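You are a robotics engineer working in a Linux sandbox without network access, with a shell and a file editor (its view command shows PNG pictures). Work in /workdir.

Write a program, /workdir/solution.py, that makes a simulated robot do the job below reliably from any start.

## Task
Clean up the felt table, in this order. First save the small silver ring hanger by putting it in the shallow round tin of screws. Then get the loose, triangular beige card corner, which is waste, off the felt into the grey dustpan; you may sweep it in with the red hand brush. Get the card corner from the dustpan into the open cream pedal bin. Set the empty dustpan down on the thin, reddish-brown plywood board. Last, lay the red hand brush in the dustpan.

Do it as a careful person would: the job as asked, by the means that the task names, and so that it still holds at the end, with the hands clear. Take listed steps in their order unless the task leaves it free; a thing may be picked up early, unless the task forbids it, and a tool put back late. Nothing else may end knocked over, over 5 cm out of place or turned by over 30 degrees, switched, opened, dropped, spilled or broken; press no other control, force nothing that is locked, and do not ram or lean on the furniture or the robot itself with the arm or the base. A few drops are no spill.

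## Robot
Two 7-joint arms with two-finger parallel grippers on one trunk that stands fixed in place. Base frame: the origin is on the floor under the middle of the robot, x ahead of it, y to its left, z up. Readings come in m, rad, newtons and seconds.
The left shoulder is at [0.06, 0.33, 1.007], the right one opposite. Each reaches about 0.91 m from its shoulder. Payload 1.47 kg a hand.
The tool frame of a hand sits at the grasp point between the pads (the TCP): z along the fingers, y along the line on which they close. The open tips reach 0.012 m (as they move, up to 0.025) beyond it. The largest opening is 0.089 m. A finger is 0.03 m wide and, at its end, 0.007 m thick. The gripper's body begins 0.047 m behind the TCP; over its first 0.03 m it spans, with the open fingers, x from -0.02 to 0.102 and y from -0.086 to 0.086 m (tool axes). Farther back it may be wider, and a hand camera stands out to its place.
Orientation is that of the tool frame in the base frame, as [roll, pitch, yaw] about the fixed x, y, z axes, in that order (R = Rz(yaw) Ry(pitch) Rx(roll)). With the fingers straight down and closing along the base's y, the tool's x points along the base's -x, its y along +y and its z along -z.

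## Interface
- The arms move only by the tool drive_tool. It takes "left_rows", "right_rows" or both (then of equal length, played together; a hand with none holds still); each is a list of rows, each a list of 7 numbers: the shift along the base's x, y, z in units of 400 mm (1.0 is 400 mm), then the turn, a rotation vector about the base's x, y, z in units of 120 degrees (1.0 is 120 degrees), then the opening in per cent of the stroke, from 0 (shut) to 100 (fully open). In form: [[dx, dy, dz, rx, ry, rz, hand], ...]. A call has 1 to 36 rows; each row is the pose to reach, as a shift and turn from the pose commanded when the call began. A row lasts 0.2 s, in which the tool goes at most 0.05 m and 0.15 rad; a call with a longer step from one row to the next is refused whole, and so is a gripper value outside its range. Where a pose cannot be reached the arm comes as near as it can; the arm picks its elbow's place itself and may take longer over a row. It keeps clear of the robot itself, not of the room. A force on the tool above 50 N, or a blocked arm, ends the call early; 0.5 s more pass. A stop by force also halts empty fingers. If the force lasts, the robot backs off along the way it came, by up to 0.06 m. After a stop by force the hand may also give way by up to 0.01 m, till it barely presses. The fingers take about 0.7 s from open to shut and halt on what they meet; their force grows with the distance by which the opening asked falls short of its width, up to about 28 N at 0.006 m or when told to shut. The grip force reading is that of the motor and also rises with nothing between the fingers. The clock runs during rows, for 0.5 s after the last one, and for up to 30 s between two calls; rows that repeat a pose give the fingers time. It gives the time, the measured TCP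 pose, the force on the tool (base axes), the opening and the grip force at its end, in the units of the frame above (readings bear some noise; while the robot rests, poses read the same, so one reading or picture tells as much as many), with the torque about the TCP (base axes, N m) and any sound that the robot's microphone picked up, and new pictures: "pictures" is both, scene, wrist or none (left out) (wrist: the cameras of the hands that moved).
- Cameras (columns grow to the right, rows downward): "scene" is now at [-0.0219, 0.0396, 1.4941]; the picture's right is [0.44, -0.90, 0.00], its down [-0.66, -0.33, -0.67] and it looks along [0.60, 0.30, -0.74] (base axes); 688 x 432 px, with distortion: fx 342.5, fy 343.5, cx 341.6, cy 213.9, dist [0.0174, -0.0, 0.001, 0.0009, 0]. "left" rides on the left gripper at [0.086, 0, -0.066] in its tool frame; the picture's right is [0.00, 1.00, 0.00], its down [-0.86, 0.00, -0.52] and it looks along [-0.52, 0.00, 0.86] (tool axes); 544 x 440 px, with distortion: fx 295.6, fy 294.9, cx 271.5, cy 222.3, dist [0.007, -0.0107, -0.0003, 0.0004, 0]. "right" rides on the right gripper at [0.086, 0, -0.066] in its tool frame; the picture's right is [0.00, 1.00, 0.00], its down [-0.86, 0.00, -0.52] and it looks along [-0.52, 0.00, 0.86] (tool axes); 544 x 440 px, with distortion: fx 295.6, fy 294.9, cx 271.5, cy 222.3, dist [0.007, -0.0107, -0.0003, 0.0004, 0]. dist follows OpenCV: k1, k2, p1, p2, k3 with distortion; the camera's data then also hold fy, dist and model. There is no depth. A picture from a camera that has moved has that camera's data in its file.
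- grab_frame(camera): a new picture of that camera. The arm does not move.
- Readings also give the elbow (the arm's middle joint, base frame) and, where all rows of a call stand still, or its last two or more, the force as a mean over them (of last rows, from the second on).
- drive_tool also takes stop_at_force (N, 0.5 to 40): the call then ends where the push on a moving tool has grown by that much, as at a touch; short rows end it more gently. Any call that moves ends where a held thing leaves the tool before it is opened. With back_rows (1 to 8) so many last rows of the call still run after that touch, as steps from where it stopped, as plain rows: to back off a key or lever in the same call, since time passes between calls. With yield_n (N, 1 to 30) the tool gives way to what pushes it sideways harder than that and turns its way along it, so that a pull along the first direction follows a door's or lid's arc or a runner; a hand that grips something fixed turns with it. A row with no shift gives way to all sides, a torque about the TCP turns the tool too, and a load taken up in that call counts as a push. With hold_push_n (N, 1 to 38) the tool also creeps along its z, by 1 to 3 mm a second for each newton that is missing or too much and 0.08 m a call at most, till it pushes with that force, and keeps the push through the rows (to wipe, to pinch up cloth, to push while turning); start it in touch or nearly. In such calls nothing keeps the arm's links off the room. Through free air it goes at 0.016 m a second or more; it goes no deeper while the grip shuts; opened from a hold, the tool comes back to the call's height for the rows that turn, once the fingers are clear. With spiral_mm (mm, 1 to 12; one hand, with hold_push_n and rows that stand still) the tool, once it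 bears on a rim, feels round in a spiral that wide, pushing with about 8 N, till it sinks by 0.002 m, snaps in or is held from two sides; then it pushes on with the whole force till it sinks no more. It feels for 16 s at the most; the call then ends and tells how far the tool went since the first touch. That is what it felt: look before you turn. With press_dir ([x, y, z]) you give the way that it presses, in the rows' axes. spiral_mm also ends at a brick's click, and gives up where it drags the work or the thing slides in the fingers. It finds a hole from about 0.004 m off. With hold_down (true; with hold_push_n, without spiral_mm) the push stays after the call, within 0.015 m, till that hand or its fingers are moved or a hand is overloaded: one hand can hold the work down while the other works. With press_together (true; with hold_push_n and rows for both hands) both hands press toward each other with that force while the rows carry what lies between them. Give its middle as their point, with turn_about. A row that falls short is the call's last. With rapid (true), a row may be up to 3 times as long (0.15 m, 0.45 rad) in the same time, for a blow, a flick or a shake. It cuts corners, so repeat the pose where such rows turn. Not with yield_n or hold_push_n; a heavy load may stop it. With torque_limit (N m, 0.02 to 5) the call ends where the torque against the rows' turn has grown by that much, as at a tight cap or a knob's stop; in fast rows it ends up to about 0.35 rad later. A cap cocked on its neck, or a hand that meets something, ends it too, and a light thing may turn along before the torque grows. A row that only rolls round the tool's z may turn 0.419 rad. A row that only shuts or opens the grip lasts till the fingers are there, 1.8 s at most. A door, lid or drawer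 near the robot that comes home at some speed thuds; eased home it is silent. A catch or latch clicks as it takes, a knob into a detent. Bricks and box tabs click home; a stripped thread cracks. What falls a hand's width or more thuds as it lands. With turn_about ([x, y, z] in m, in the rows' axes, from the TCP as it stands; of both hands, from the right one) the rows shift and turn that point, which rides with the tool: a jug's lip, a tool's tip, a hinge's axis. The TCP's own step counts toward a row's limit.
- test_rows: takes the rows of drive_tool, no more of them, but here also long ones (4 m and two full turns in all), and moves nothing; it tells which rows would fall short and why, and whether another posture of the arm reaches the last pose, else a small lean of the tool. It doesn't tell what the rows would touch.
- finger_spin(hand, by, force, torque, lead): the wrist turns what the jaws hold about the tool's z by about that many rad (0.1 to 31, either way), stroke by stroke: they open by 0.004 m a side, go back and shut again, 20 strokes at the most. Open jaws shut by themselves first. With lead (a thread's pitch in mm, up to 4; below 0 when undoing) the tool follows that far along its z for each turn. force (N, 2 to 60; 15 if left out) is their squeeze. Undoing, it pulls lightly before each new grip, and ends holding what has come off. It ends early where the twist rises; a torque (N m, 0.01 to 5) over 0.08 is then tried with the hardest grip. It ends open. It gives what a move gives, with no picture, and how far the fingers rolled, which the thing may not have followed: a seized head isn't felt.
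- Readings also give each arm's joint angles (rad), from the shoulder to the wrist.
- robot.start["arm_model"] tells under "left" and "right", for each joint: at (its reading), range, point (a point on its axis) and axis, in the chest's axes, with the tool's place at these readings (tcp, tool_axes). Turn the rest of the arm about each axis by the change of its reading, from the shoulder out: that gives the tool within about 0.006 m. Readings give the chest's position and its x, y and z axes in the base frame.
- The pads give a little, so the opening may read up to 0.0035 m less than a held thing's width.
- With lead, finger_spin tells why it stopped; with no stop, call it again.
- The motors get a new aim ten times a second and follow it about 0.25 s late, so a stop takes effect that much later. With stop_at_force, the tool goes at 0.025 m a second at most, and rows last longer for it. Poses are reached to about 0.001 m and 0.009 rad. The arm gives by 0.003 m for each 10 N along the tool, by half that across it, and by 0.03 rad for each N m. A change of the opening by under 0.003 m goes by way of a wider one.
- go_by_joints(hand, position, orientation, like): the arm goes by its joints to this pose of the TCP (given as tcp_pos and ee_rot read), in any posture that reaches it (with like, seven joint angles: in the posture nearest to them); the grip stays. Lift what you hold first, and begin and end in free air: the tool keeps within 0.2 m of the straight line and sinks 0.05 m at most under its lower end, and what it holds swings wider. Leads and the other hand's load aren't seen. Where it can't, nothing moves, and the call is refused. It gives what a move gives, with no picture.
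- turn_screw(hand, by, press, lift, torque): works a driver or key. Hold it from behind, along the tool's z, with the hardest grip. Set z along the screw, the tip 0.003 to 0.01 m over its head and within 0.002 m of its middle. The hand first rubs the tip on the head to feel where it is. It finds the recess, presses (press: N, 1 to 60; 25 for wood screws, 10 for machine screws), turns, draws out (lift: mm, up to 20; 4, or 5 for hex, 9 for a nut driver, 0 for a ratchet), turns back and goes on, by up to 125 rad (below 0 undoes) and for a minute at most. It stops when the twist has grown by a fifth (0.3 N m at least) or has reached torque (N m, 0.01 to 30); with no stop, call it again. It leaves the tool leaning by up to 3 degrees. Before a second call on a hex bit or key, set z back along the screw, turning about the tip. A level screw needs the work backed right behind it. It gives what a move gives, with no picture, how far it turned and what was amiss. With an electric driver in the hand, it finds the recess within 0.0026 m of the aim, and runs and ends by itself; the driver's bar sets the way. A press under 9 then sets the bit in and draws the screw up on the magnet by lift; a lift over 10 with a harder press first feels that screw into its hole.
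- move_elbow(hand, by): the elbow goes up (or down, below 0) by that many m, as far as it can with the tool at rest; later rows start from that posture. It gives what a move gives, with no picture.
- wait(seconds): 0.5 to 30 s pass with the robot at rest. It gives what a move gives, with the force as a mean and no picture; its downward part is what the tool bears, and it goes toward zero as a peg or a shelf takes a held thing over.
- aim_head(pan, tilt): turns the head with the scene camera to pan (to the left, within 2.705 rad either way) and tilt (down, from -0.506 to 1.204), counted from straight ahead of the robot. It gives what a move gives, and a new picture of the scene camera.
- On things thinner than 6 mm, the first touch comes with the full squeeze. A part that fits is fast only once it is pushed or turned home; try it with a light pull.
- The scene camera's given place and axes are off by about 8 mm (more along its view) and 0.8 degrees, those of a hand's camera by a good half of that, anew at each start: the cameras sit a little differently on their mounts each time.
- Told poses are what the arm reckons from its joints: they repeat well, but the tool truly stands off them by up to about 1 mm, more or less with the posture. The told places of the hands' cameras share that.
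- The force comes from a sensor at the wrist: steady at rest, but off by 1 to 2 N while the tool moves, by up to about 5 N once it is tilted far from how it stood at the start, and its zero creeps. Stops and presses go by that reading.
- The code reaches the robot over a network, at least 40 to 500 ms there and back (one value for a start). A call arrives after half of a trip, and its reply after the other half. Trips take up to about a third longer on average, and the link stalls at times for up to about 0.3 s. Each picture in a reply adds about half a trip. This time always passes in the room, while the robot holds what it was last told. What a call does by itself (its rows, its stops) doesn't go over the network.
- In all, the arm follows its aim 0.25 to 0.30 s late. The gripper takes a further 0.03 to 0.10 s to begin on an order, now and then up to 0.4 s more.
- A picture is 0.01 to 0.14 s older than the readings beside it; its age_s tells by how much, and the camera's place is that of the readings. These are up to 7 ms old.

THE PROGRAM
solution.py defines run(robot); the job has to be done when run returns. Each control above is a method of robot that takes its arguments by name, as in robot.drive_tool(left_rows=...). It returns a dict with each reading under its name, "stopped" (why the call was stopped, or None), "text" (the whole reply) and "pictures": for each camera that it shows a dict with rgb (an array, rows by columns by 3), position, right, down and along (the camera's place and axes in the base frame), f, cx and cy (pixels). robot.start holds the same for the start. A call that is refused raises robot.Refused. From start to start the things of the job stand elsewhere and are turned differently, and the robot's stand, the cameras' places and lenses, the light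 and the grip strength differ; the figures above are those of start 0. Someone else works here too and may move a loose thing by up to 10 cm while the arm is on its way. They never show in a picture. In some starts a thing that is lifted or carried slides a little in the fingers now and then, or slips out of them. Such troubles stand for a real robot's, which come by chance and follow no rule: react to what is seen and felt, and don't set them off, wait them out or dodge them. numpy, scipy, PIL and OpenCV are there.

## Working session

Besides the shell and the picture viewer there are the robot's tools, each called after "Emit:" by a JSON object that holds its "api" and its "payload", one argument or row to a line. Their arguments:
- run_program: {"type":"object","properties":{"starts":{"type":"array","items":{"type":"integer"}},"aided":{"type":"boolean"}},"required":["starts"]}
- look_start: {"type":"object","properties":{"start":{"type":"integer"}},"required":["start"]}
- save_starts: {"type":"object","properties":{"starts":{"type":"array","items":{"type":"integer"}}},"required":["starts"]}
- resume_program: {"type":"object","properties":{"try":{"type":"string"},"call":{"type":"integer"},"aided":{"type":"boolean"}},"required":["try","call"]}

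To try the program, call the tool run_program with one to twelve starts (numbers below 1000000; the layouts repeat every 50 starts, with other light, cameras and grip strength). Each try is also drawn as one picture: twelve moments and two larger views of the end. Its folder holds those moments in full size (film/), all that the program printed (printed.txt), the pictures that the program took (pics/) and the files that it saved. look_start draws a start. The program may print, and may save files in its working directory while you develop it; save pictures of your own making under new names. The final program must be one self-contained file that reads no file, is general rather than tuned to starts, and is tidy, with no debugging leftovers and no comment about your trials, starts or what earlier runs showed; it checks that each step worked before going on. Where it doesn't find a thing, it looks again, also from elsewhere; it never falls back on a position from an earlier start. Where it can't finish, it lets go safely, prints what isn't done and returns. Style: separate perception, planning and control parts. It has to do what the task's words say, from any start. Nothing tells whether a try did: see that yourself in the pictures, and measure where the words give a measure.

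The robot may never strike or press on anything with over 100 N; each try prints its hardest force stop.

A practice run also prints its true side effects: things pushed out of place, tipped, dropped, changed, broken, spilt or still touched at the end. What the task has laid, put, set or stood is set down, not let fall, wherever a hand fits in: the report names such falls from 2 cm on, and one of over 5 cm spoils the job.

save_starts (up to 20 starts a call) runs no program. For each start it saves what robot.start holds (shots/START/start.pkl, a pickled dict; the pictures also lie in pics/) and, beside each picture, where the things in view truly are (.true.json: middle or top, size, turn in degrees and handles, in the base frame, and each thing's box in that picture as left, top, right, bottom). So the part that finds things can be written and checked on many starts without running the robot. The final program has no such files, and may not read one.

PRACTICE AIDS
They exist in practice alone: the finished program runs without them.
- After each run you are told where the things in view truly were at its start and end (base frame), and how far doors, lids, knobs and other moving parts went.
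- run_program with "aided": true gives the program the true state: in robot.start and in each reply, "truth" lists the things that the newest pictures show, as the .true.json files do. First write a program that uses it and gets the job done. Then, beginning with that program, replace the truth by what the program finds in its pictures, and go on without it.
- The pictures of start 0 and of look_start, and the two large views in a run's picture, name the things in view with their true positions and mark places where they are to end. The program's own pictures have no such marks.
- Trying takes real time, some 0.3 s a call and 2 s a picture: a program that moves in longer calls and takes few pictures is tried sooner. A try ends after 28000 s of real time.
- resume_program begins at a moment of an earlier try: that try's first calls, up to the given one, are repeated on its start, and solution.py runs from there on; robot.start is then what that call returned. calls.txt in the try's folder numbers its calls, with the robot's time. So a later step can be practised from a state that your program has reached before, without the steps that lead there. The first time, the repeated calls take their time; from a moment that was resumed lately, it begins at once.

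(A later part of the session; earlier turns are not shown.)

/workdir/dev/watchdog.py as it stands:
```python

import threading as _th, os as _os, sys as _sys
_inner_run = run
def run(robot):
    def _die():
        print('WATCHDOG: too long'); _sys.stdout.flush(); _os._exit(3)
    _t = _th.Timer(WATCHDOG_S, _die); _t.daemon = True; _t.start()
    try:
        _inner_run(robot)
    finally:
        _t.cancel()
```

```bash
cd /workdir; ls dev dev/src; wc -l dev/src/*; cat dev/mk.sh; cat dev/src/00_head*; cat dev/src/10_arm*
```

```text
dev:
aided_lib.py
aided_run.py
cal
carve.py
col0.py
colors.py
common.py
crops.py
cstat.py
data.py
ed.py
err1.pkl
exp10.py
exp2.py
exp3.py
exp4.py
exp5.py
exp6.py
exp7.py
exp8.py
exp9.py
gbin.py
gen3.py
kin0.py
logger.py
logs.py
mk.sh
mont.py
ovl.py
ovl2.py
poses3.py
sh2.py
show.py
src
summ.py
summ2.py
tanom.py
tanom2.py
tcal.py
tedge.py
tfar.py
tfind.py
tfing.py
tgeo.py
tgeo2.py
topview.py
tplan.py
tref.py
ttrack.py
tver.py
twall.py
vox.pkl
watchdog.py
x0.py
zero.py

dev/src:
00_head.py
10_arm.py
20_things.py
30_view.py
35_fit.py
40_eyes.py
50_plan.py
55_goals.py
60_control.py
  135 dev/src/00_head.py
  142 dev/src/10_arm.py
  152 dev/src/20_things.py
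  273 dev/src/30_view.py
  328 dev/src/35_fit.py
  159 dev/src/40_eyes.py
  349 dev/src/50_plan.py
   84 dev/src/55_goals.py
  239 dev/src/60_control.py
 1861 total
#!/bin/bash
# usage: mk.sh seconds file...
s=$1; shift
( cat "$@"; echo; echo "WATCHDOG_S = $s"; cat /workdir/dev/watchdog.py ) > /workdir/solution.py
python3 -m py_compile /workdir/solution.py
"""Clean up the felt table.

The hanger goes into the screw tin, the card corner into the dustpan and from there into the
pedal bin, the dustpan onto the plywood board, and the brush into the dustpan.

Parts: geometry, models of the robot and the things, perception, planning, control, the job.
All lengths are in metres and all angles in radians, in the robot's base frame.
"""
from collections import namedtuple
from functools import cached_property, lru_cache
from itertools import islice, product

import cv2
import numpy as np
from scipy.optimize import least_squares
from scipy.spatial.transform import Rotation

TABLE = 0.80
UP = np.array([0.0, 0.0, 1.0])
HANDS = ("left", "right")


class Trouble(Exception):
    """A step that cannot be done as planned."""


# ======================================================================================
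# Geometry
# ======================================================================================

def turn(angle, i, j):
    """Rotation matrices that turn axis i toward axis j."""
    angle = np.asarray(angle, float)
    out = np.zeros(angle.shape + (3, 3))
    out[..., i, i] = out[..., j, j] = np.cos(angle)
    out[..., j, i] = np.sin(angle)
    out[..., i, j] = -out[..., j, i]
    out[..., 3 - i - j, 3 - i - j] = 1.0
    return out


def rot_x(angle):
    return turn(angle, 1, 2)


def rot_y(angle):
    return turn(angle, 2, 0)


def rot_z(angle):
    return turn(angle, 0, 1)


def wrap(angle):
    return (angle + np.pi) % (2 * np.pi) - np.pi


def norm(v):
    return np.linalg.norm(v, axis=-1)


def unit(v):
    v = np.asarray(v, float)
    return v / norm(v)[..., None]


def heading(angle):
    return np.array([np.cos(angle), np.sin(angle), 0.0])


def bearing(v):
    return np.arctan2(v[1], v[0])


class Pose(namedtuple("Pose", "p R")):
    """A place and an orientation; a @ b chains two of them."""

    @staticmethod
    def flat(x, y, yaw, z=TABLE):
        return Pose(np.array([x, y, z], float), rot_z(yaw))

    def __matmul__(self, other):
        return Pose(self.p + self.R @ other.p, self.R @ other.R)

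    def inverse(self):
        return Pose(-self.p @ self.R, self.R.T)

    def place(self, points):
        return np.asarray(points, float) @ self.R.T + self.p

    def local(self, points):
        return (np.asarray(points, float) - self.p) @ self.R

    def shifted(self, by):
        return Pose(self.p + by, self.R)

    def raised(self, by):
        return self.shifted(by * UP)

    def turn_to(self, other):
        return Rotation.from_matrix(other.R @ self.R.T).as_rotvec()

    def toward(self, other, share):
        spin = Rotation.from_rotvec(self.turn_to(other) * share).as_matrix()
        return Pose(self.p + (other.p - self.p) * share, spin @ self.R)

    @property
    def yaw(self):
        return bearing(self.R[:, 0])


def line_of_poses(start, end, step, turn_step):
    """Evenly spaced poses after start, up to and including end."""
    count = int(max(norm(end.p - start.p) / step, norm(start.turn_to(end)) / turn_step)) + 1
    return [start.toward(end, k / count) for k in range(1, count + 1)]


def box(x0, x1, y0, y1, z0, z1):
    return np.array([(x, y, z) for x in (x0, x1) for y in (y0, y1) for z in (z0, z1)])


def turns(count):
    return np.linspace(0, 2 * np.pi, count, endpoint=False)


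def ring(radius, z, count=28):
    a = turns(count)
    return np.stack([radius * np.cos(a), radius * np.sin(a), np.full(count, z)], 1)


def box_distance(points, low, high):
    """Signed distance of points from an axis-aligned box."""
    d = np.maximum(low - points, points - high)
    return norm(np.maximum(d, 0)) + np.minimum(d.max(-1), 0)


# ======================================================================================
# Model of the robot
# ======================================================================================

SHOULDER = {"left": np.array([0.06, 0.33, 1.007]), "right": np.array([0.06, -0.33, 1.007])}
JOINT_SIGN = {"left": np.array([-1.0, 1, -1, 1, -1, 1, -1]), "right": np.ones(7)}
JOINT_LOW = np.array([-3.054, -2.024, -3.054, -0.052, -3.054, -1.658, -3.054])
JOINT_HIGH = np.array([3.054, 2.059, 3.054, 3.159, 3.054, 3.106, 3.054])
UPPER_ARM = np.array([0.0525, 0.0, 0.293])
FOREARM = np.array([-0.0775, 0.0, 0.3425])
WRIST_TO_TCP = np.array([-0.076, 0.0, 0.2468])
TOOL_FLIP = np.diag([-1.0, -1.0, 1.0])
FINGERS_DOWN = np.diag([-1.0, 1.0, -1.0])
FULL_OPENING = 0.089
HAND_CAMERA = Pose(np.array([0.086, 0.0, -0.066]),
                   np.array([[0.0, -0.856, -0.517], [1.0, 0.0, 0.0], [0.0, -0.517, 0.856]]))
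HEAD = np.array([-0.10, 0.0, 1.55])

# Balls (x, y, z, radius) that enclose each link of the left arm; the right arm is its mirror.
LINK_BALLS = [np.array(balls) for balls in (
    [(0, 0, -.2, .066), (0, 0, -.13, .064), (0, 0, -.06, .066), (0, 0, 0, .064)],
    [(0, -.083, 0, .058), (0, -.088, .055, .052), (0, -.083, .11, .056), (0, -.04, .11, .053),
     (0, 0, .11, .054), (0, 0, .16, .052)],
    [(-.0525, 0, -.09, .051), (-.048, 0, -.045, .053), (-.025, -.01, -.01, .06),
     (0, -.02, 0, .053), (0, .025, 0, .05)],
    [(0, .073, 0, .051), (-.038, .076, .048, .047), (-.0775, .068, .095, .051),
     (-.0775, .03, .1, .05), (-.0775, 0, .1, .048), (-.0775, 0, .145, .048)],
    [(0, 0, -.16, .047), (0, .012, -.12, .044), (0, .045, -.085, .04), (0, .056, -.045, .039),
     (0, .053, 0, .047)],
    [(0, .01, 0, .046), (0, -.02, 0, .045), (-.04, -.005, .005, .049), (-.08, 0, 0, .048),
     (-.076, 0, .045, .045), (-.076, 0, .085, .043)],
)]
PALM_BALLS = np.array([
    (0, 0, -.155, .043), (0, .012, -.122, .044), (0, -.012, -.122, .044), (0, .022, -.092, .037),
    (0, -.022, -.092, .037), (0, .028, -.068, .029), (0, -.028, -.068, .029), (0, 0, -.068, .029),
    (-.038, 0, -.1, .028), (.094, 0, -.076, .026), (.07, 0, -.098, .015), (.05, 0, -.112, .015)])


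def tip_reach(opening):
    """How far the fingertips stand beyond the TCP."""
    return np.interp(opening, [0, .022, .044, .067, .089], [.025, .0255, .0238, .0195, .0123])


def hand_balls(opening):
    """Balls that enclose the gripper and its camera, in the tool frame."""
    tip, half = tip_reach(opening), opening / 2
    finger = [(x, half + .004, tip - back, .007)
              for x in (-.009, 0, .009) for back in (.007, .019, .031)]
    finger += [(0, half + .011, tip - .042, .016), (0, .044 + .3 * opening, tip - .076, .017),
               (0, .028 + .4 * opening, tip - .06, .016)]
    finger = np.array(finger)
    return np.vstack([PALM_BALLS, finger, finger * [1, -1, 1, 1]])


def link_frames(hand, joints):
    """Origins and axes of the six links and of the tool, for any batch of joint angles."""
    q = np.asarray(joints) * JOINT_SIGN[hand]
    axes = [rot_z(q[..., 0])]
    for k in range(1, 7):
        axes.append(axes[-1] @ (rot_y if k % 2 else rot_z)(q[..., k]))
    axes[6] = axes[6] @ TOOL_FLIP
    shoulder = np.broadcast_to(SHOULDER[hand], q.shape[:-1] + (3,))
    elbow = shoulder + axes[2] @ UPPER_ARM
    wrist = elbow + axes[3] @ FOREARM
    tcp = wrist + axes[5] @ WRIST_TO_TCP
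    return list(zip((shoulder, shoulder, elbow, elbow, wrist, wrist, tcp), axes))


def tool_pose(hand, joints):
    return Pose(*link_frames(hand, joints)[6])


def arm_balls(hand, joints, tool_balls):
    """Centres and radii of the balls round an arm, and the link that each belongs to."""
    mirror = [1, 1 if hand == "left" else -1, 1, 1]
    groups = [balls * mirror for balls in LINK_BALLS] + [tool_balls]
    centres = [origin[..., None, :] + balls[:, :3] @ np.swapaxes(axes, -1, -2)
               for (origin, axes), balls in zip(link_frames(hand, joints), groups)]
    link = np.repeat(np.arange(7), [len(balls) for balls in groups])
    return np.concatenate(centres, -2), np.vstack(groups)[:, 3], link


def joint_room(joints):
    """The least distance of any joint from its stops."""
    return np.minimum(joints - JOINT_LOW, JOINT_HIGH - joints).min(-1)


def postures(hand, pose, count=72):
    """Joint angles that reach a tool pose, in closed form for a spread of last-joint angles."""
    q7 = np.linspace(-2.85, 2.85, count)
    axes6 = pose.R @ TOOL_FLIP @ rot_z(-q7)
    reach = pose.p - axes6 @ WRIST_TO_TCP - SHOULDER[hand]
    upper, fore = norm(UPPER_ARM), norm(FOREARM)
    cosine = (norm(reach) ** 2 - upper ** 2 - fore ** 2) / (2 * upper * fore)
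    straight = np.arctan2(UPPER_ARM[0], UPPER_ARM[2]) - np.arctan2(FOREARM[0], FOREARM[2])
    q4 = straight + np.arccos(np.clip(cosine, -1, 1))
    in4 = rot_y(-q4) @ UPPER_ARM + FOREARM
    in6 = np.einsum("nji,nj->ni", axes6, reach)
    ratio = in4[:, 2] / np.hypot(in6[:, 0], in6[:, 2])
    ok = (abs(cosine) < 1) & (abs(ratio) < 1)
    q7, q4, axes6, in4, in6, ratio = (a[ok] for a in (q7, q4, axes6, in4, in6, ratio))
    found = []
    for wrist_side in (1, -1):
        q6 = wrap(wrist_side * np.arccos(ratio) - np.arctan2(in6[:, 0], in6[:, 2]))
        in5 = np.einsum("nij,nj->ni", rot_y(q6), in6)
        q5 = wrap(np.arctan2(in4[:, 1], in4[:, 0]) - np.arctan2(in5[:, 1], in5[:, 0]))
        axes3 = axes6 @ rot_y(-q6) @ rot_z(-q5) @ rot_y(-q4)
        for side in (1, -1):
            q1 = np.arctan2(side * axes3[:, 1, 2], side * axes3[:, 0, 2])
            q2 = side * np.arccos(np.clip(axes3[:, 2, 2], -1, 1))
            q3 = np.arctan2(side * axes3[:, 2, 1], -side * axes3[:, 2, 0])
            found.append(np.stack([q1, q2, q3, q4, q5, q6, q7], 1))
    found = np.concatenate(found) * JOINT_SIGN[hand]
    return found[joint_room(found) > 0.2]


def follow(hand, joints, poses):
    """The joint angles along a line of poses when the joints move as little as they can.

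    Takes a batch of start postures. Returns the angles at each pose and the worst miss.
    """
    q = np.array(joints, float)
    track, miss = [], np.zeros(len(q))
    for pose in poses:
        for sweep in range(4):
            frames = link_frames(hand, q)
            tcp, axes = frames[6]
            spin = 0.5 * np.cross(axes, pose.R, axis=-2).sum(-1)
            error = np.concatenate([pose.p - tcp, 0.3 * spin], -1)
            if sweep == 3 or norm(error).max() < 3e-4:
                break
            axis = np.stack([R[..., 1 if k % 2 else 2] for k, (_, R) in enumerate(frames)], 1)
            axis = axis * JOINT_SIGN[hand][:, None]
            lever = tcp[:, None] - np.stack([origin for origin, _ in frames], 1)
            jac = np.concatenate([np.cross(axis, lever), 0.3 * axis], -1)
            gram = np.swapaxes(jac, 1, 2) @ jac + 3e-5 * np.eye(6)
            q = q + np.clip((jac @ np.linalg.solve(gram, error[..., None]))[..., 0], -0.4, 0.4)
        track.append(q)
        miss = np.maximum(miss, norm(error))
    return np.stack(track, 1), miss
```

```bash
cd /workdir; cat dev/src/20_things*
```

```text
# ======================================================================================
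# Models of the things
# ======================================================================================

Part = namedtuple("Part", "points colour")
Grip = namedtuple("Grip", "point width cost rolls", defaults=[(0,)])
Thing = namedtuple("Thing", "shape pose")
Wall = namedtuple("Wall", "normal offset")
Load = namedtuple("Load", "shape pose")


class Shape:
    """A thing as it rests on a level surface: its convex parts and the places to take it by.

    At a grip the jaws shut along the thing's y, or rolled about its x by one of the grip's rolls.
    The fingers may lean along its x by any of the leans. Rolls and leans are given in degrees.
    The fingertips stay above the floor, a height in the thing's frame. A thing that is too large
    to be known by its outline in a close picture has lines: chains of points along its plainest edges.
    """

    def __init__(self, name, parts, grips=(), leans=(0,), floor=0.001, lines=()):
        self.name, self.parts, self.grips, self.leans, self.floor = name, parts, grips, leans, floor
        self.edges = np.array([pair for line in lines for pair in zip(line, line[1:])])
        self.lows = np.array([part.points.min(0) for part in parts])
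        self.highs = np.array([part.points.max(0) for part in parts])
        self.corners = np.vstack([part.points for part in parts])
        self.middle = (self.lows.min(0) + self.highs.max(0)) / 2
        self.radius = norm(self.corners - self.middle).max()

    def distance(self, points):
        return box_distance(points[..., None, :], self.lows, self.highs).min(-1)

    @cached_property
    def skin(self):
        """Points spread over the thing, the outermost ones first."""
        cloud = np.vstack([np.linspace(part.points[:, None], part.points[None], 7).reshape(-1, 3)
                           for part in self.parts])
        gap = norm(cloud - self.middle)
        chosen = []
        while gap.max() > min(0.03, 0.6 * self.radius) or not chosen:
            chosen.append(cloud[gap.argmax()])
            to_new = norm(cloud - chosen[-1])
            gap = np.minimum(gap, to_new) if len(chosen) > 1 else to_new
        return np.array(chosen)

    def tipped(self, by, grips):
        """The same thing resting on another side."""
        floor = (self.corners @ by.T)[:, 2].min()
        moved = Pose(-floor * UP, by)
        parts = [Part(moved.place(part.points), part.colour) for part in self.parts]
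        grips = [grip._replace(point=moved.place(grip.point)) for grip in grips]
        return Shape(self.name, parts, grips, self.leans)


def bar(start, end, width):
    """A bar along x; each of its ends is (x, lowest z, highest z)."""
    return np.array([(x, y, z) for x, *heights in (start, end)
                     for y in (-width / 2, width / 2) for z in heights])


def drum(bottom, top):
    """A round body; its bottom and its top are each (radius, z)."""
    return np.vstack([ring(*bottom), ring(*top)])


def wire(a, b):
    return np.vstack([box(-.001, .001, -.001, .001, -.001, .001) + end for end in (a, b)])


HANGER = Shape("hanger", [
    Part(np.vstack([box(-.011, .005, -.0058, .0058, 0, .002), ring(.0064, .001, 8) - (.011, 0, 0)]), "mirror"),
    *(Part(wire(a, b) * (1, side, 1), "mirror") for side in (-1, 1) for a, b in (
        ((.004, .0052, .002), (.011, .0063, .009)), ((.011, .0063, .009), (.0145, 0, .0125)))),
], [Grip((.004, 0, .002), .016, 0), Grip((.010, 0, .002), .016, .2)], leans=(0, 12, 25))

TIN_RADIUS = 0.041
TIN = Shape("tin", [Part(drum((TIN_RADIUS, 0), (TIN_RADIUS, .014)), "steel")])

CARD = Shape("card", [
    Part(np.array([(x, y, z) for x, y in ((-.038, 0), (.038, 0), (0, .038)) for z in (0, .027)]), "card"),
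], [Grip((0, .019, .012), .038, 0)], leans=(0, 15, -15, 30))
CARD_ON_BASE = CARD.tipped(rot_x(np.pi / 2), [Grip((0, .012, .0135), .027, 0)])
CARD_ON_LEG = CARD.tipped(rot_x(np.pi / 2) @ rot_z(-0.75 * np.pi), [Grip((0, .016, .0135), .027, 0)])

PAN_FLOOR = 0.003
PAN_BODY = np.array([(-.046, -.1225), (.1715, .1225)])
PAN = Shape("dustpan", [
    Part(box(-.044, .128, -.1225, .1225, 0, PAN_FLOOR), "grey"),
    Part(box(.128, .1715, -.1225, .1225, 0, .002), "dark"),
    Part(box(-.046, -.034, -.1225, .1225, 0, .05), "grey"),
    *(Part(bar(start, end, .004) + (0, side * .1205, 0), "grey") for side in (-1, 1) for start, end in (
        ((-.044, 0, .05), (.005, 0, .05)), ((.005, 0, .05), (.06, 0, .034)),
        ((.06, 0, .034), (.16, 0, .006)))),
    Part(bar((-.044, .033, .051), (-.1715, .047, .064), .024), "grey"),
], [Grip((.03, side * .1205, .026), .004, 0) for side in (-1, 1)],
    leans=(0, 15, -15, 30, -30, 45, -45), floor=PAN_FLOOR + 0.003, lines=[
    *(np.array([(-.044, 0, .05), (.005, 0, .05), (.06, 0, .034), (.11, 0, .02), (.16, 0, .006)]) + (0, y, 0)
      for y in (-.121, .121)),
    *(np.linspace((x, -.12, z), (x, .12, z), 5) for x, z in ((-.045, .05), (.128, .003), (.1715, .001))),
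    *(np.linspace((-.05, y, .047), (-.16, y, .06), 3) for y in (-.012, .012))])

HANDLE_GRIPS = [Grip((x, 0, z), .023, cost, (0, 15, -15, 30, -30, 45, -45, 60, -60)) for x, z, cost in (
    (-.04, .061, .3), (-.08, .063, .9), (-.118, .066, 1.8))]


def head_grips(z, width, rolls=(0,)):
    return [Grip((x, 0, z), width, cost, rolls) for x, cost in ((.035, 0), (.075, .2), (.105, .6), (.125, 1.0))]


BRUSH = Shape("brush", [
    Part(box(-.02, .138, -.017, .017, .046, .063), "red"),
    Part(bar((.005, .049, .069), (-.142, .057, .077), .023), "red"),
    Part(box(-.012, .14, -.018, .018, 0, .046), "bristle"),
], head_grips(.056, .035, (0, 12, -12, 22, -22, 30, -30)) + HANDLE_GRIPS, leans=(0, 15, -15, 30, -30, 45, 58, 70))
FALLEN_BRUSHES = [
    *(BRUSH.tipped(rot_x(side * np.pi / 2), head_grips(.0315, .06) + HANDLE_GRIPS) for side in (1, -1)),
    BRUSH.tipped(rot_x(np.pi) @ rot_y(-0.05), head_grips(.035, .03) + HANDLE_GRIPS)]

BOARD_HALF = np.array([.195, .145])
BOARD_TOP = 0.004
BOARD = Shape("board", [Part(box(-.195, .195, -.145, .145, 0, BOARD_TOP), "wood")])

BIN_RADIUS, BIN_HEIGHT, LID_MIDDLE = 0.125, 0.345, np.array([0, .143, .474])


class BinShape(Shape):
    """The open bin: its y axis points to the upright lid."""

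    def distance(self, points):
        """The distance from its wall, lid and fittings, with room for a misjudged lid."""
        share = np.clip(points[..., 2] / BIN_HEIGHT, 0, 1)
        wall = np.hypot(norm(points[..., :2]) - (.112 + .006 * share), points[..., 2] - share * BIN_HEIGHT)
        from_lid = points - LID_MIDDLE
        lid = np.hypot(np.maximum(norm(from_lid[..., ::2]) - BIN_RADIUS, 0), from_lid[..., 1])
        fittings = box_distance(points[..., None, :], self.lows[3:], self.highs[3:]).min(-1)
        return np.minimum.reduce([wall - .011, lid - .022, fittings - .005])


BIN = BinShape("bin", [
    Part(drum((.119, .022), (.12, .34)), "cream"),
    Part(drum((BIN_RADIUS, .34), (BIN_RADIUS, BIN_HEIGHT)), "dark"),
    Part(drum((.123, -.008), (.123, .008)) @ rot_x(np.radians(86)).T + LID_MIDDLE, "cream"),
    Part(box(-.04, .04, .12, .16, .31, .365), "dark"),
    Part(box(-.035, .035, .14, .175, .59, .625), "dark"),
    Part(box(-.04, .04, -.18, -.11, .01, .046), "dark"),
], lines=[np.resize(ring(.121, BIN_HEIGHT), (29, 3))])

FRAME_LEAN = 0.13

STANCES = {"hanger": [HANGER], "tin": [TIN], "card": [CARD, CARD_ON_BASE, CARD_ON_LEG], "dustpan": [PAN],
           "brush": [BRUSH, *FALLEN_BRUSHES], "board": [BOARD], "bin": [BIN]}
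```

```bash
cd /workdir; cat dev/src/30_view*
```

```text
# ======================================================================================
# Perception: cameras
# ======================================================================================

class Grid:
    """A raster laid over a level plane; rows run along x and columns along y."""

    def __init__(self, low, high, cell):
        self.low, self.cell = np.array(low[:2], float), cell
        self.shape = tuple(np.ceil((np.array(high[:2]) - self.low) / cell).astype(int))

    def points(self, z):
        x, y = (self.low[k] + self.cell * np.arange(self.shape[k]) for k in (0, 1))
        return np.stack(np.broadcast_arrays(x[:, None], y[None, :], z), -1)

    def point(self, row, col, z):
        return np.stack(np.broadcast_arrays(self.low[0] + self.cell * np.asarray(row),
                                            self.low[1] + self.cell * np.asarray(col), z), -1)

    def index(self, points):
        """Rows and columns of points, held within the raster."""
        at = np.round((np.asarray(points)[..., :2] - self.low) / self.cell).astype(int)
        return np.clip(at[..., 0], 0, self.shape[0] - 1), np.clip(at[..., 1], 0, self.shape[1] - 1)


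def blur(image, sigma):
    return cv2.GaussianBlur(np.asarray(image, np.float32), (0, 0), sigma)


def grow(mask, by):
    """Dilate a mask by so many pixels, or erode it if that is below zero."""
    disc = cv2.getStructuringElement(cv2.MORPH_ELLIPSE, (2 * abs(by) + 1,) * 2)
    return (cv2.dilate if by > 0 else cv2.erode)(mask.astype(np.uint8), disc) > 0


ANY = (-9, -8, 8, 9)
# For each colour, the bounds (none, full, full, none) on brightness, red, yellow and red less yellow.
COLOURS = {
    "felt": ((-9, -8, .25, .5), (-.16, -.1, .06, .12), (-.3, -.2, .07, .14), ANY),
    "dark": ((-9, -8, .3, .6), (-.2, -.12, .1, .18), (-.3, -.2, .15, .25), ANY),
    "grey": ((-.05, .25, 8, 9), (-.13, -.07, .04, .09), (-.2, -.12, .03, .08), ANY),
    "steel": ((.05, .35, 8, 9), (-.17, -.12, .04, .09), (-.12, -.06, .11, .17), ANY),
    "cream": ((.45, .8, 8, 9), (-.12, -.07, .06, .1), (-.01, .03, .15, .21), ANY),
    "wood": ((-.4, -.1, 8, 9), (.05, .13, .48, .6), (-.1, -.03, .42, .5), (-.03, .02, .22, .32)),
    "sheen": ((1.0, 1.3, 8, 9), (-.04, 0, .2, .3), (-.2, -.12, .05, .12), (-.03, 0, .22, .32)),
    "card": ((-.5, -.1, 1.3, 1.5), (.05, .1, .2, .26), (.1, .16, .36, .45), (-.26, -.19, -.05, -.01)),
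    "red": (ANY, (.35, .6, 8, 9), ANY, (.25, .42, 8, 9)),
    "bristle": ((-.5, .1, 8, 9), (-.03, .01, .15, .3), (.07, .13, .36, .45), (-9, -8, -.09, -.04)),
    "gold": (ANY, (.03, .1, .5, .6), (.4, .5, 8, 9), (-9, -8, -.15, -.08)),
}


def edge_field(image, faint):
    """The direction of the edges in an image as two rasters; edges fainter than a level count less."""
    gx, gy = (cv2.Sobel(blur(image, 0.8), cv2.CV_32F, k, 1 - k) / 8 for k in (0, 1))
    strength = gx * gx + gy * gy + faint ** 2
    return (gx * gx - gy * gy) / strength, 2 * gx * gy / strength


def paint(image, outline, value):
    if outline is not None:
        cv2.fillConvexPoly(image, cv2.convexHull(np.round(outline * 8).astype(np.int32)), value, shift=3)


class View:
    """One picture without its lens distortion, the camera's place, and what the robot leaves in sight."""

    NEAR = 0.03

    def __init__(self, camera, picture, cameras, robot_balls, things=(), carried=()):
        self.camera, self.cameras = camera, cameras
        axes = np.stack([picture[k] for k in ("right", "down", "along")], 1)
        self.told = Pose(np.array(picture["position"]), Rotation.from_matrix(axes).as_matrix())
        self.focal = np.array([picture["f"], picture.get("fy", picture["f"])])
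        self.centre = np.array([picture["cx"], picture["cy"]])
        self.size = picture["rgb"].shape[:2]
        lens = np.vstack([np.column_stack([np.diag(self.focal), self.centre]), UP])
        dist = np.array(picture.get("dist", np.zeros(5)), float)
        self.rgb, framed = (cv2.undistort(np.ascontiguousarray(image), lens, dist)
                            for image in (picture["rgb"], np.ones(self.size, np.float32)))
        self.free = grow(framed > 0.99, -1) & ~self.cover(*robot_balls) & ~self.shadow(carried, 0, 0.008)
        self.close = self.told.p[2] < TABLE + 0.33 or any(
            shape is BIN and norm((pose.p - self.told.p)[:2]) < 0.28 for shape, pose in things)
        self.colour = self.against_felt(self.free & ~self.shadow(things, 0))
        self.likenesses = {}

    @property
    def pose(self):
        return self.told @ self.cameras.offset[self.camera]

    def pixels(self, local):
        """Pixels of points given in the camera's frame; those behind it lie far outside."""
        return np.clip(local[..., :2] / np.maximum(local[..., 2:], 1e-4), -50, 50) * self.focal + self.centre

    def project(self, points):
        return self.pixels(self.pose.local(points))

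    def outline(self, local):
        """The pixels that span a convex body given in the camera's frame; None if it lies behind."""
        ahead = local[:, 2] > self.NEAR
        if ahead.all():
            return self.pixels(local)
        if not ahead.any():
            return None
        front, back = local[ahead][:, None], local[~ahead][None]
        cuts = front + (back - front) * (front[..., 2:] - self.NEAR) / (front[..., 2:] - back[..., 2:])
        return self.pixels(np.vstack([local[ahead], cuts.reshape(-1, 3)]))

    def on_plane(self, pixels, z):
        flat = (np.asarray(pixels, float) - self.centre) / self.focal
        return meet_plane(self.pose, np.column_stack([flat, np.ones(len(flat))]), z)

    def cover(self, centres, radii):
        """The mask of the pixels that balls cover."""
        mask = np.zeros(self.size, np.uint8)
        for centre, radius in zip(self.pose.local(centres), radii):
            if norm(centre) > 1.2 * radius:
                side = unit(np.cross(centre, [0.01, 1.0, 0.0]))
                axes = np.stack([side, np.cross(unit(centre), side), unit(centre)])
                wide = radius / np.sqrt(1 - (radius / norm(centre)) ** 2)
                paint(mask, self.outline(centre + ring(wide, 0, 12) @ axes), 1)
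        return mask > 0

    def shadow(self, things, above, margin=0.005):
        """The mask of the pixels taken up by those parts of some things that reach above a height."""
        mask = np.zeros(self.size, np.uint8)
        for shape, pose in things:
            for part in shape.parts:
                points = pose.place(part.points)
                if points[:, 2].max() > above:
                    swollen = part.points + margin * np.sign(part.points - part.points.mean(0))
                    paint(mask, self.outline(self.pose.local(pose.place(swollen))), 1)
        return mask > 0

    def sample(self, image, points):
        """The values of an image at a raster of points, and zero where these are out of sight."""
        uv = self.project(points).astype(np.float32)
        return cv2.remap(np.asarray(image, np.float32), uv[..., 0], uv[..., 1], cv2.INTER_LINEAR)

    def against_felt(self, bare):
        """Logarithms of brightness, red over green and green over blue, all taken from the felt's."""
        r, g, b = np.moveaxis(np.log(blur(self.rgb, 0.6) + 5), 2, 0)
        colour = np.stack([(r + 2 * g + b) / 4, blur(r - g, 0.7), blur(g - b, 0.7)])
        rows, cols = (a.ravel() for a in np.mgrid[0:self.size[0]:6, 0:self.size[1]:6])
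        spots = self.on_plane(np.stack([cols, rows], 1), TABLE)
        near = bare[rows, cols] & (spots[:, 0] > 0.15) & (norm(spots[:, :2]) < 1.2)
        values = colour[:, rows, cols].T
        usual, leeway = self.cameras.felt.get(self.camera, np.array([np.log(52), 0.03, 0.03])), 0.07
        if self.camera not in self.cameras.felt:
            leeway = 0.22
        values = values[near & (abs(values[:, 1:] - usual[1:]).max(1) < leeway) & (abs(values[:, 0] - usual[0]) < 0.8)]
        if len(values) >= 80:
            darkest = values[values[:, 0] <= np.percentile(values[:, 0], 40)]
            off = abs(values - np.median(darkest, 0)) / (0.5, 0.06, 0.06)
            usual = np.median(values[off.max(1) <= max(1, off.max(1).min())], 0)
            self.cameras.felt.setdefault(self.camera, usual)
        return colour - usual.astype(np.float32)[:, None, None]

    def likeness(self, colour):
        """How much each pixel looks like a named colour, from 0 to 1."""
        if colour not in self.likenesses:
            self.likenesses[colour] = (self.standing_out() if colour == "mirror" else
                                       np.maximum(self.within("wood"), self.within("sheen")) if colour == "wood" else
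                                       self.within(colour))
        return self.likenesses[colour]

    def within(self, colour):
        light, red, yellow = self.colour
        ramps = [np.minimum((value - a) / (b - a), (d - value) / (d - c))
                 for value, (a, b, c, d) in zip((light, red, yellow, red - yellow), COLOURS[colour])]
        glare = 0.8 * (colour in ("cream", "steel", "grey", "sheen")) * (self.rgb.min(2) > 235)
        return np.clip(np.minimum.reduce(ramps), glare, 1).astype(np.float32)

    def standing_out(self):
        """How much each pixel differs from what lies round it; a shadow on the felt does not count."""
        size = 2 * int(0.03 * self.focal[0] / max(self.pose.p[2] - TABLE, 0.12)) + 1
        light, red = self.colour[:2]
        usual_light, usual_red = (
            (cv2.medianBlur(np.clip(128 + gain * value, 0, 255).astype(np.uint8), size) - np.float32(127.5)) / gain
            for value, gain in ((light, 50), (red, 100)))
        contrast = np.maximum(light - usual_light, (usual_light - light) * (usual_light > 0.4))
        contrast = np.maximum(contrast, 1.5 * (usual_red - red))
        return np.clip((contrast - 0.1) / 0.25, 0, 1) * np.clip((0.2 - red) / 0.08, 0, 1)

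    @cached_property
    def edges(self):
        return edge_field(self.colour[0], 0.015)

    @cached_property
    def felt(self):
        """The mask of what looks like felt, with its speckles."""
        return cv2.medianBlur(self.likeness("felt"), 5) > 0.2


def meet_plane(camera, rays, z):
    world = rays @ camera.R.T
    return camera.p + world * ((z - camera.p[2]) / np.minimum(world[:, 2], -1e-3))[:, None]


class Cameras:
    """Finds how each camera truly sits, by making all pictures agree on the felt's speckles."""

    CAMERAS = ("scene", "left", "right")
    SPREAD = np.array([[.006, .006, .010, .010, .010, .010]] + [[.003, .003, .005, .005, .005, .005]] * 2)
    GRID = Grid((0.0, -1.2), (1.3, 1.2), 0.002)
    PATCH, SEARCH = 22, 26

    def __init__(self):
        self.errors = np.zeros((3, 6))
        self.offset = self.offsets(self.errors)
        self.felt, self.maps, self.ties, self.tied = {}, [], [], []

    def offsets(self, errors):
        return {camera: Pose(e[:3], Rotation.from_rotvec(e[3:]).as_matrix())
                for camera, e in zip(self.CAMERAS, errors)}

    def speckles(self, view):
        """The fine pattern of the felt, seen from above, and where it is in plain sight."""
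        points = self.GRID.points(TABLE)
        light = view.sample(view.colour[0], points)
        pattern = np.clip(blur(light, 0.9) - blur(light, 3.5), -0.12, 0.12)
        near = norm(points - view.pose.p) < 1.35
        plain = (view.sample(grow(view.free & ~grow(grow(~view.felt, -3), 4), -2), points) > 0.99) & near
        return pattern * plain, plain

    def add(self, view):
        """Tie a picture to the earlier ones and solve for the mounts again, unless its kind is well tied."""
        kind = (view.camera, view.pose.p[2] < TABLE + 0.3)
        if self.tied.count(kind) >= (4 if view.camera == "scene" else 2):
            return
        pattern, plain = self.speckles(view)
        entry, ties = (view, view.pose, pattern, plain), len(self.ties)
        shared = [np.count_nonzero(plain & other[3]) for other in self.maps]
        for k in np.argsort(shared)[::-1][:4]:
            self.tie(entry, self.maps[k])
        if len(self.ties) > ties or len(self.maps) < 5:
            self.maps.append(entry)
            self.tied.append(kind)
        if len(self.ties) > ties:
            solved = least_squares(self.misfit, (self.errors / self.SPREAD).ravel(), max_nfev=15)
            self.errors = solved.x.reshape(3, 6) * self.SPREAD
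            self.offset = self.offsets(self.errors)

    def tie(self, first, second):
        half, reach = self.PATCH, self.PATCH + self.SEARCH
        share = cv2.blur((first[3] & second[3]).astype(np.float32), (2 * half + 1,) * 2)
        rows, cols = np.nonzero(share[reach:-reach:half, reach:-reach:half] > 0.8)
        pairs = []
        for k in np.unique(np.linspace(0, len(rows) - 1, min(len(rows), 70)).astype(int)):
            row, col = reach + rows[k] * half, reach + cols[k] * half
            patch = first[2][row - half:row + half + 1, col - half:col + half + 1]
            field = second[2][row - reach:row + reach + 1, col - reach:col + reach + 1]
            score = cv2.matchTemplate(field, patch, cv2.TM_CCORR_NORMED)
            r, c = np.unravel_index(score.argmax(), score.shape)
            if 0 < r < len(score) - 1 and 0 < c < len(score) - 1 and score[r, c] > 5 * score.std():
                dr, dc = (0.5 * (a - b) / (a + b - 2 * score[r, c]) for a, b in (
                    (score[r - 1, c], score[r + 1, c]), (score[r, c - 1], score[r, c + 1])))
                pairs.append((row, col, row + r + dr - self.SEARCH, col + c + dc - self.SEARCH))
        if len(pairs) >= 4:
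            pairs = np.array(pairs)
            self.ties.append([(view, pose.local(self.GRID.point(*pairs[:, k:k + 2].T, TABLE)))
                              for k, (view, pose, _, _) in ((0, first), (2, second))])

    def misfit(self, scaled):
        offset = self.offsets(scaled.reshape(3, 6) * self.SPREAD)
        parts = [scaled]
        for tie in self.ties:
            a, b = (meet_plane(view.told @ offset[view.camera], rays, TABLE) for view, rays in tie)
            gap = (a - b)[:, :2].ravel() / 0.003
            parts.append(gap / (1 + gap ** 2) ** 0.3 * min(1.0, np.sqrt(15 / len(a))))
        return np.concatenate(parts)
```

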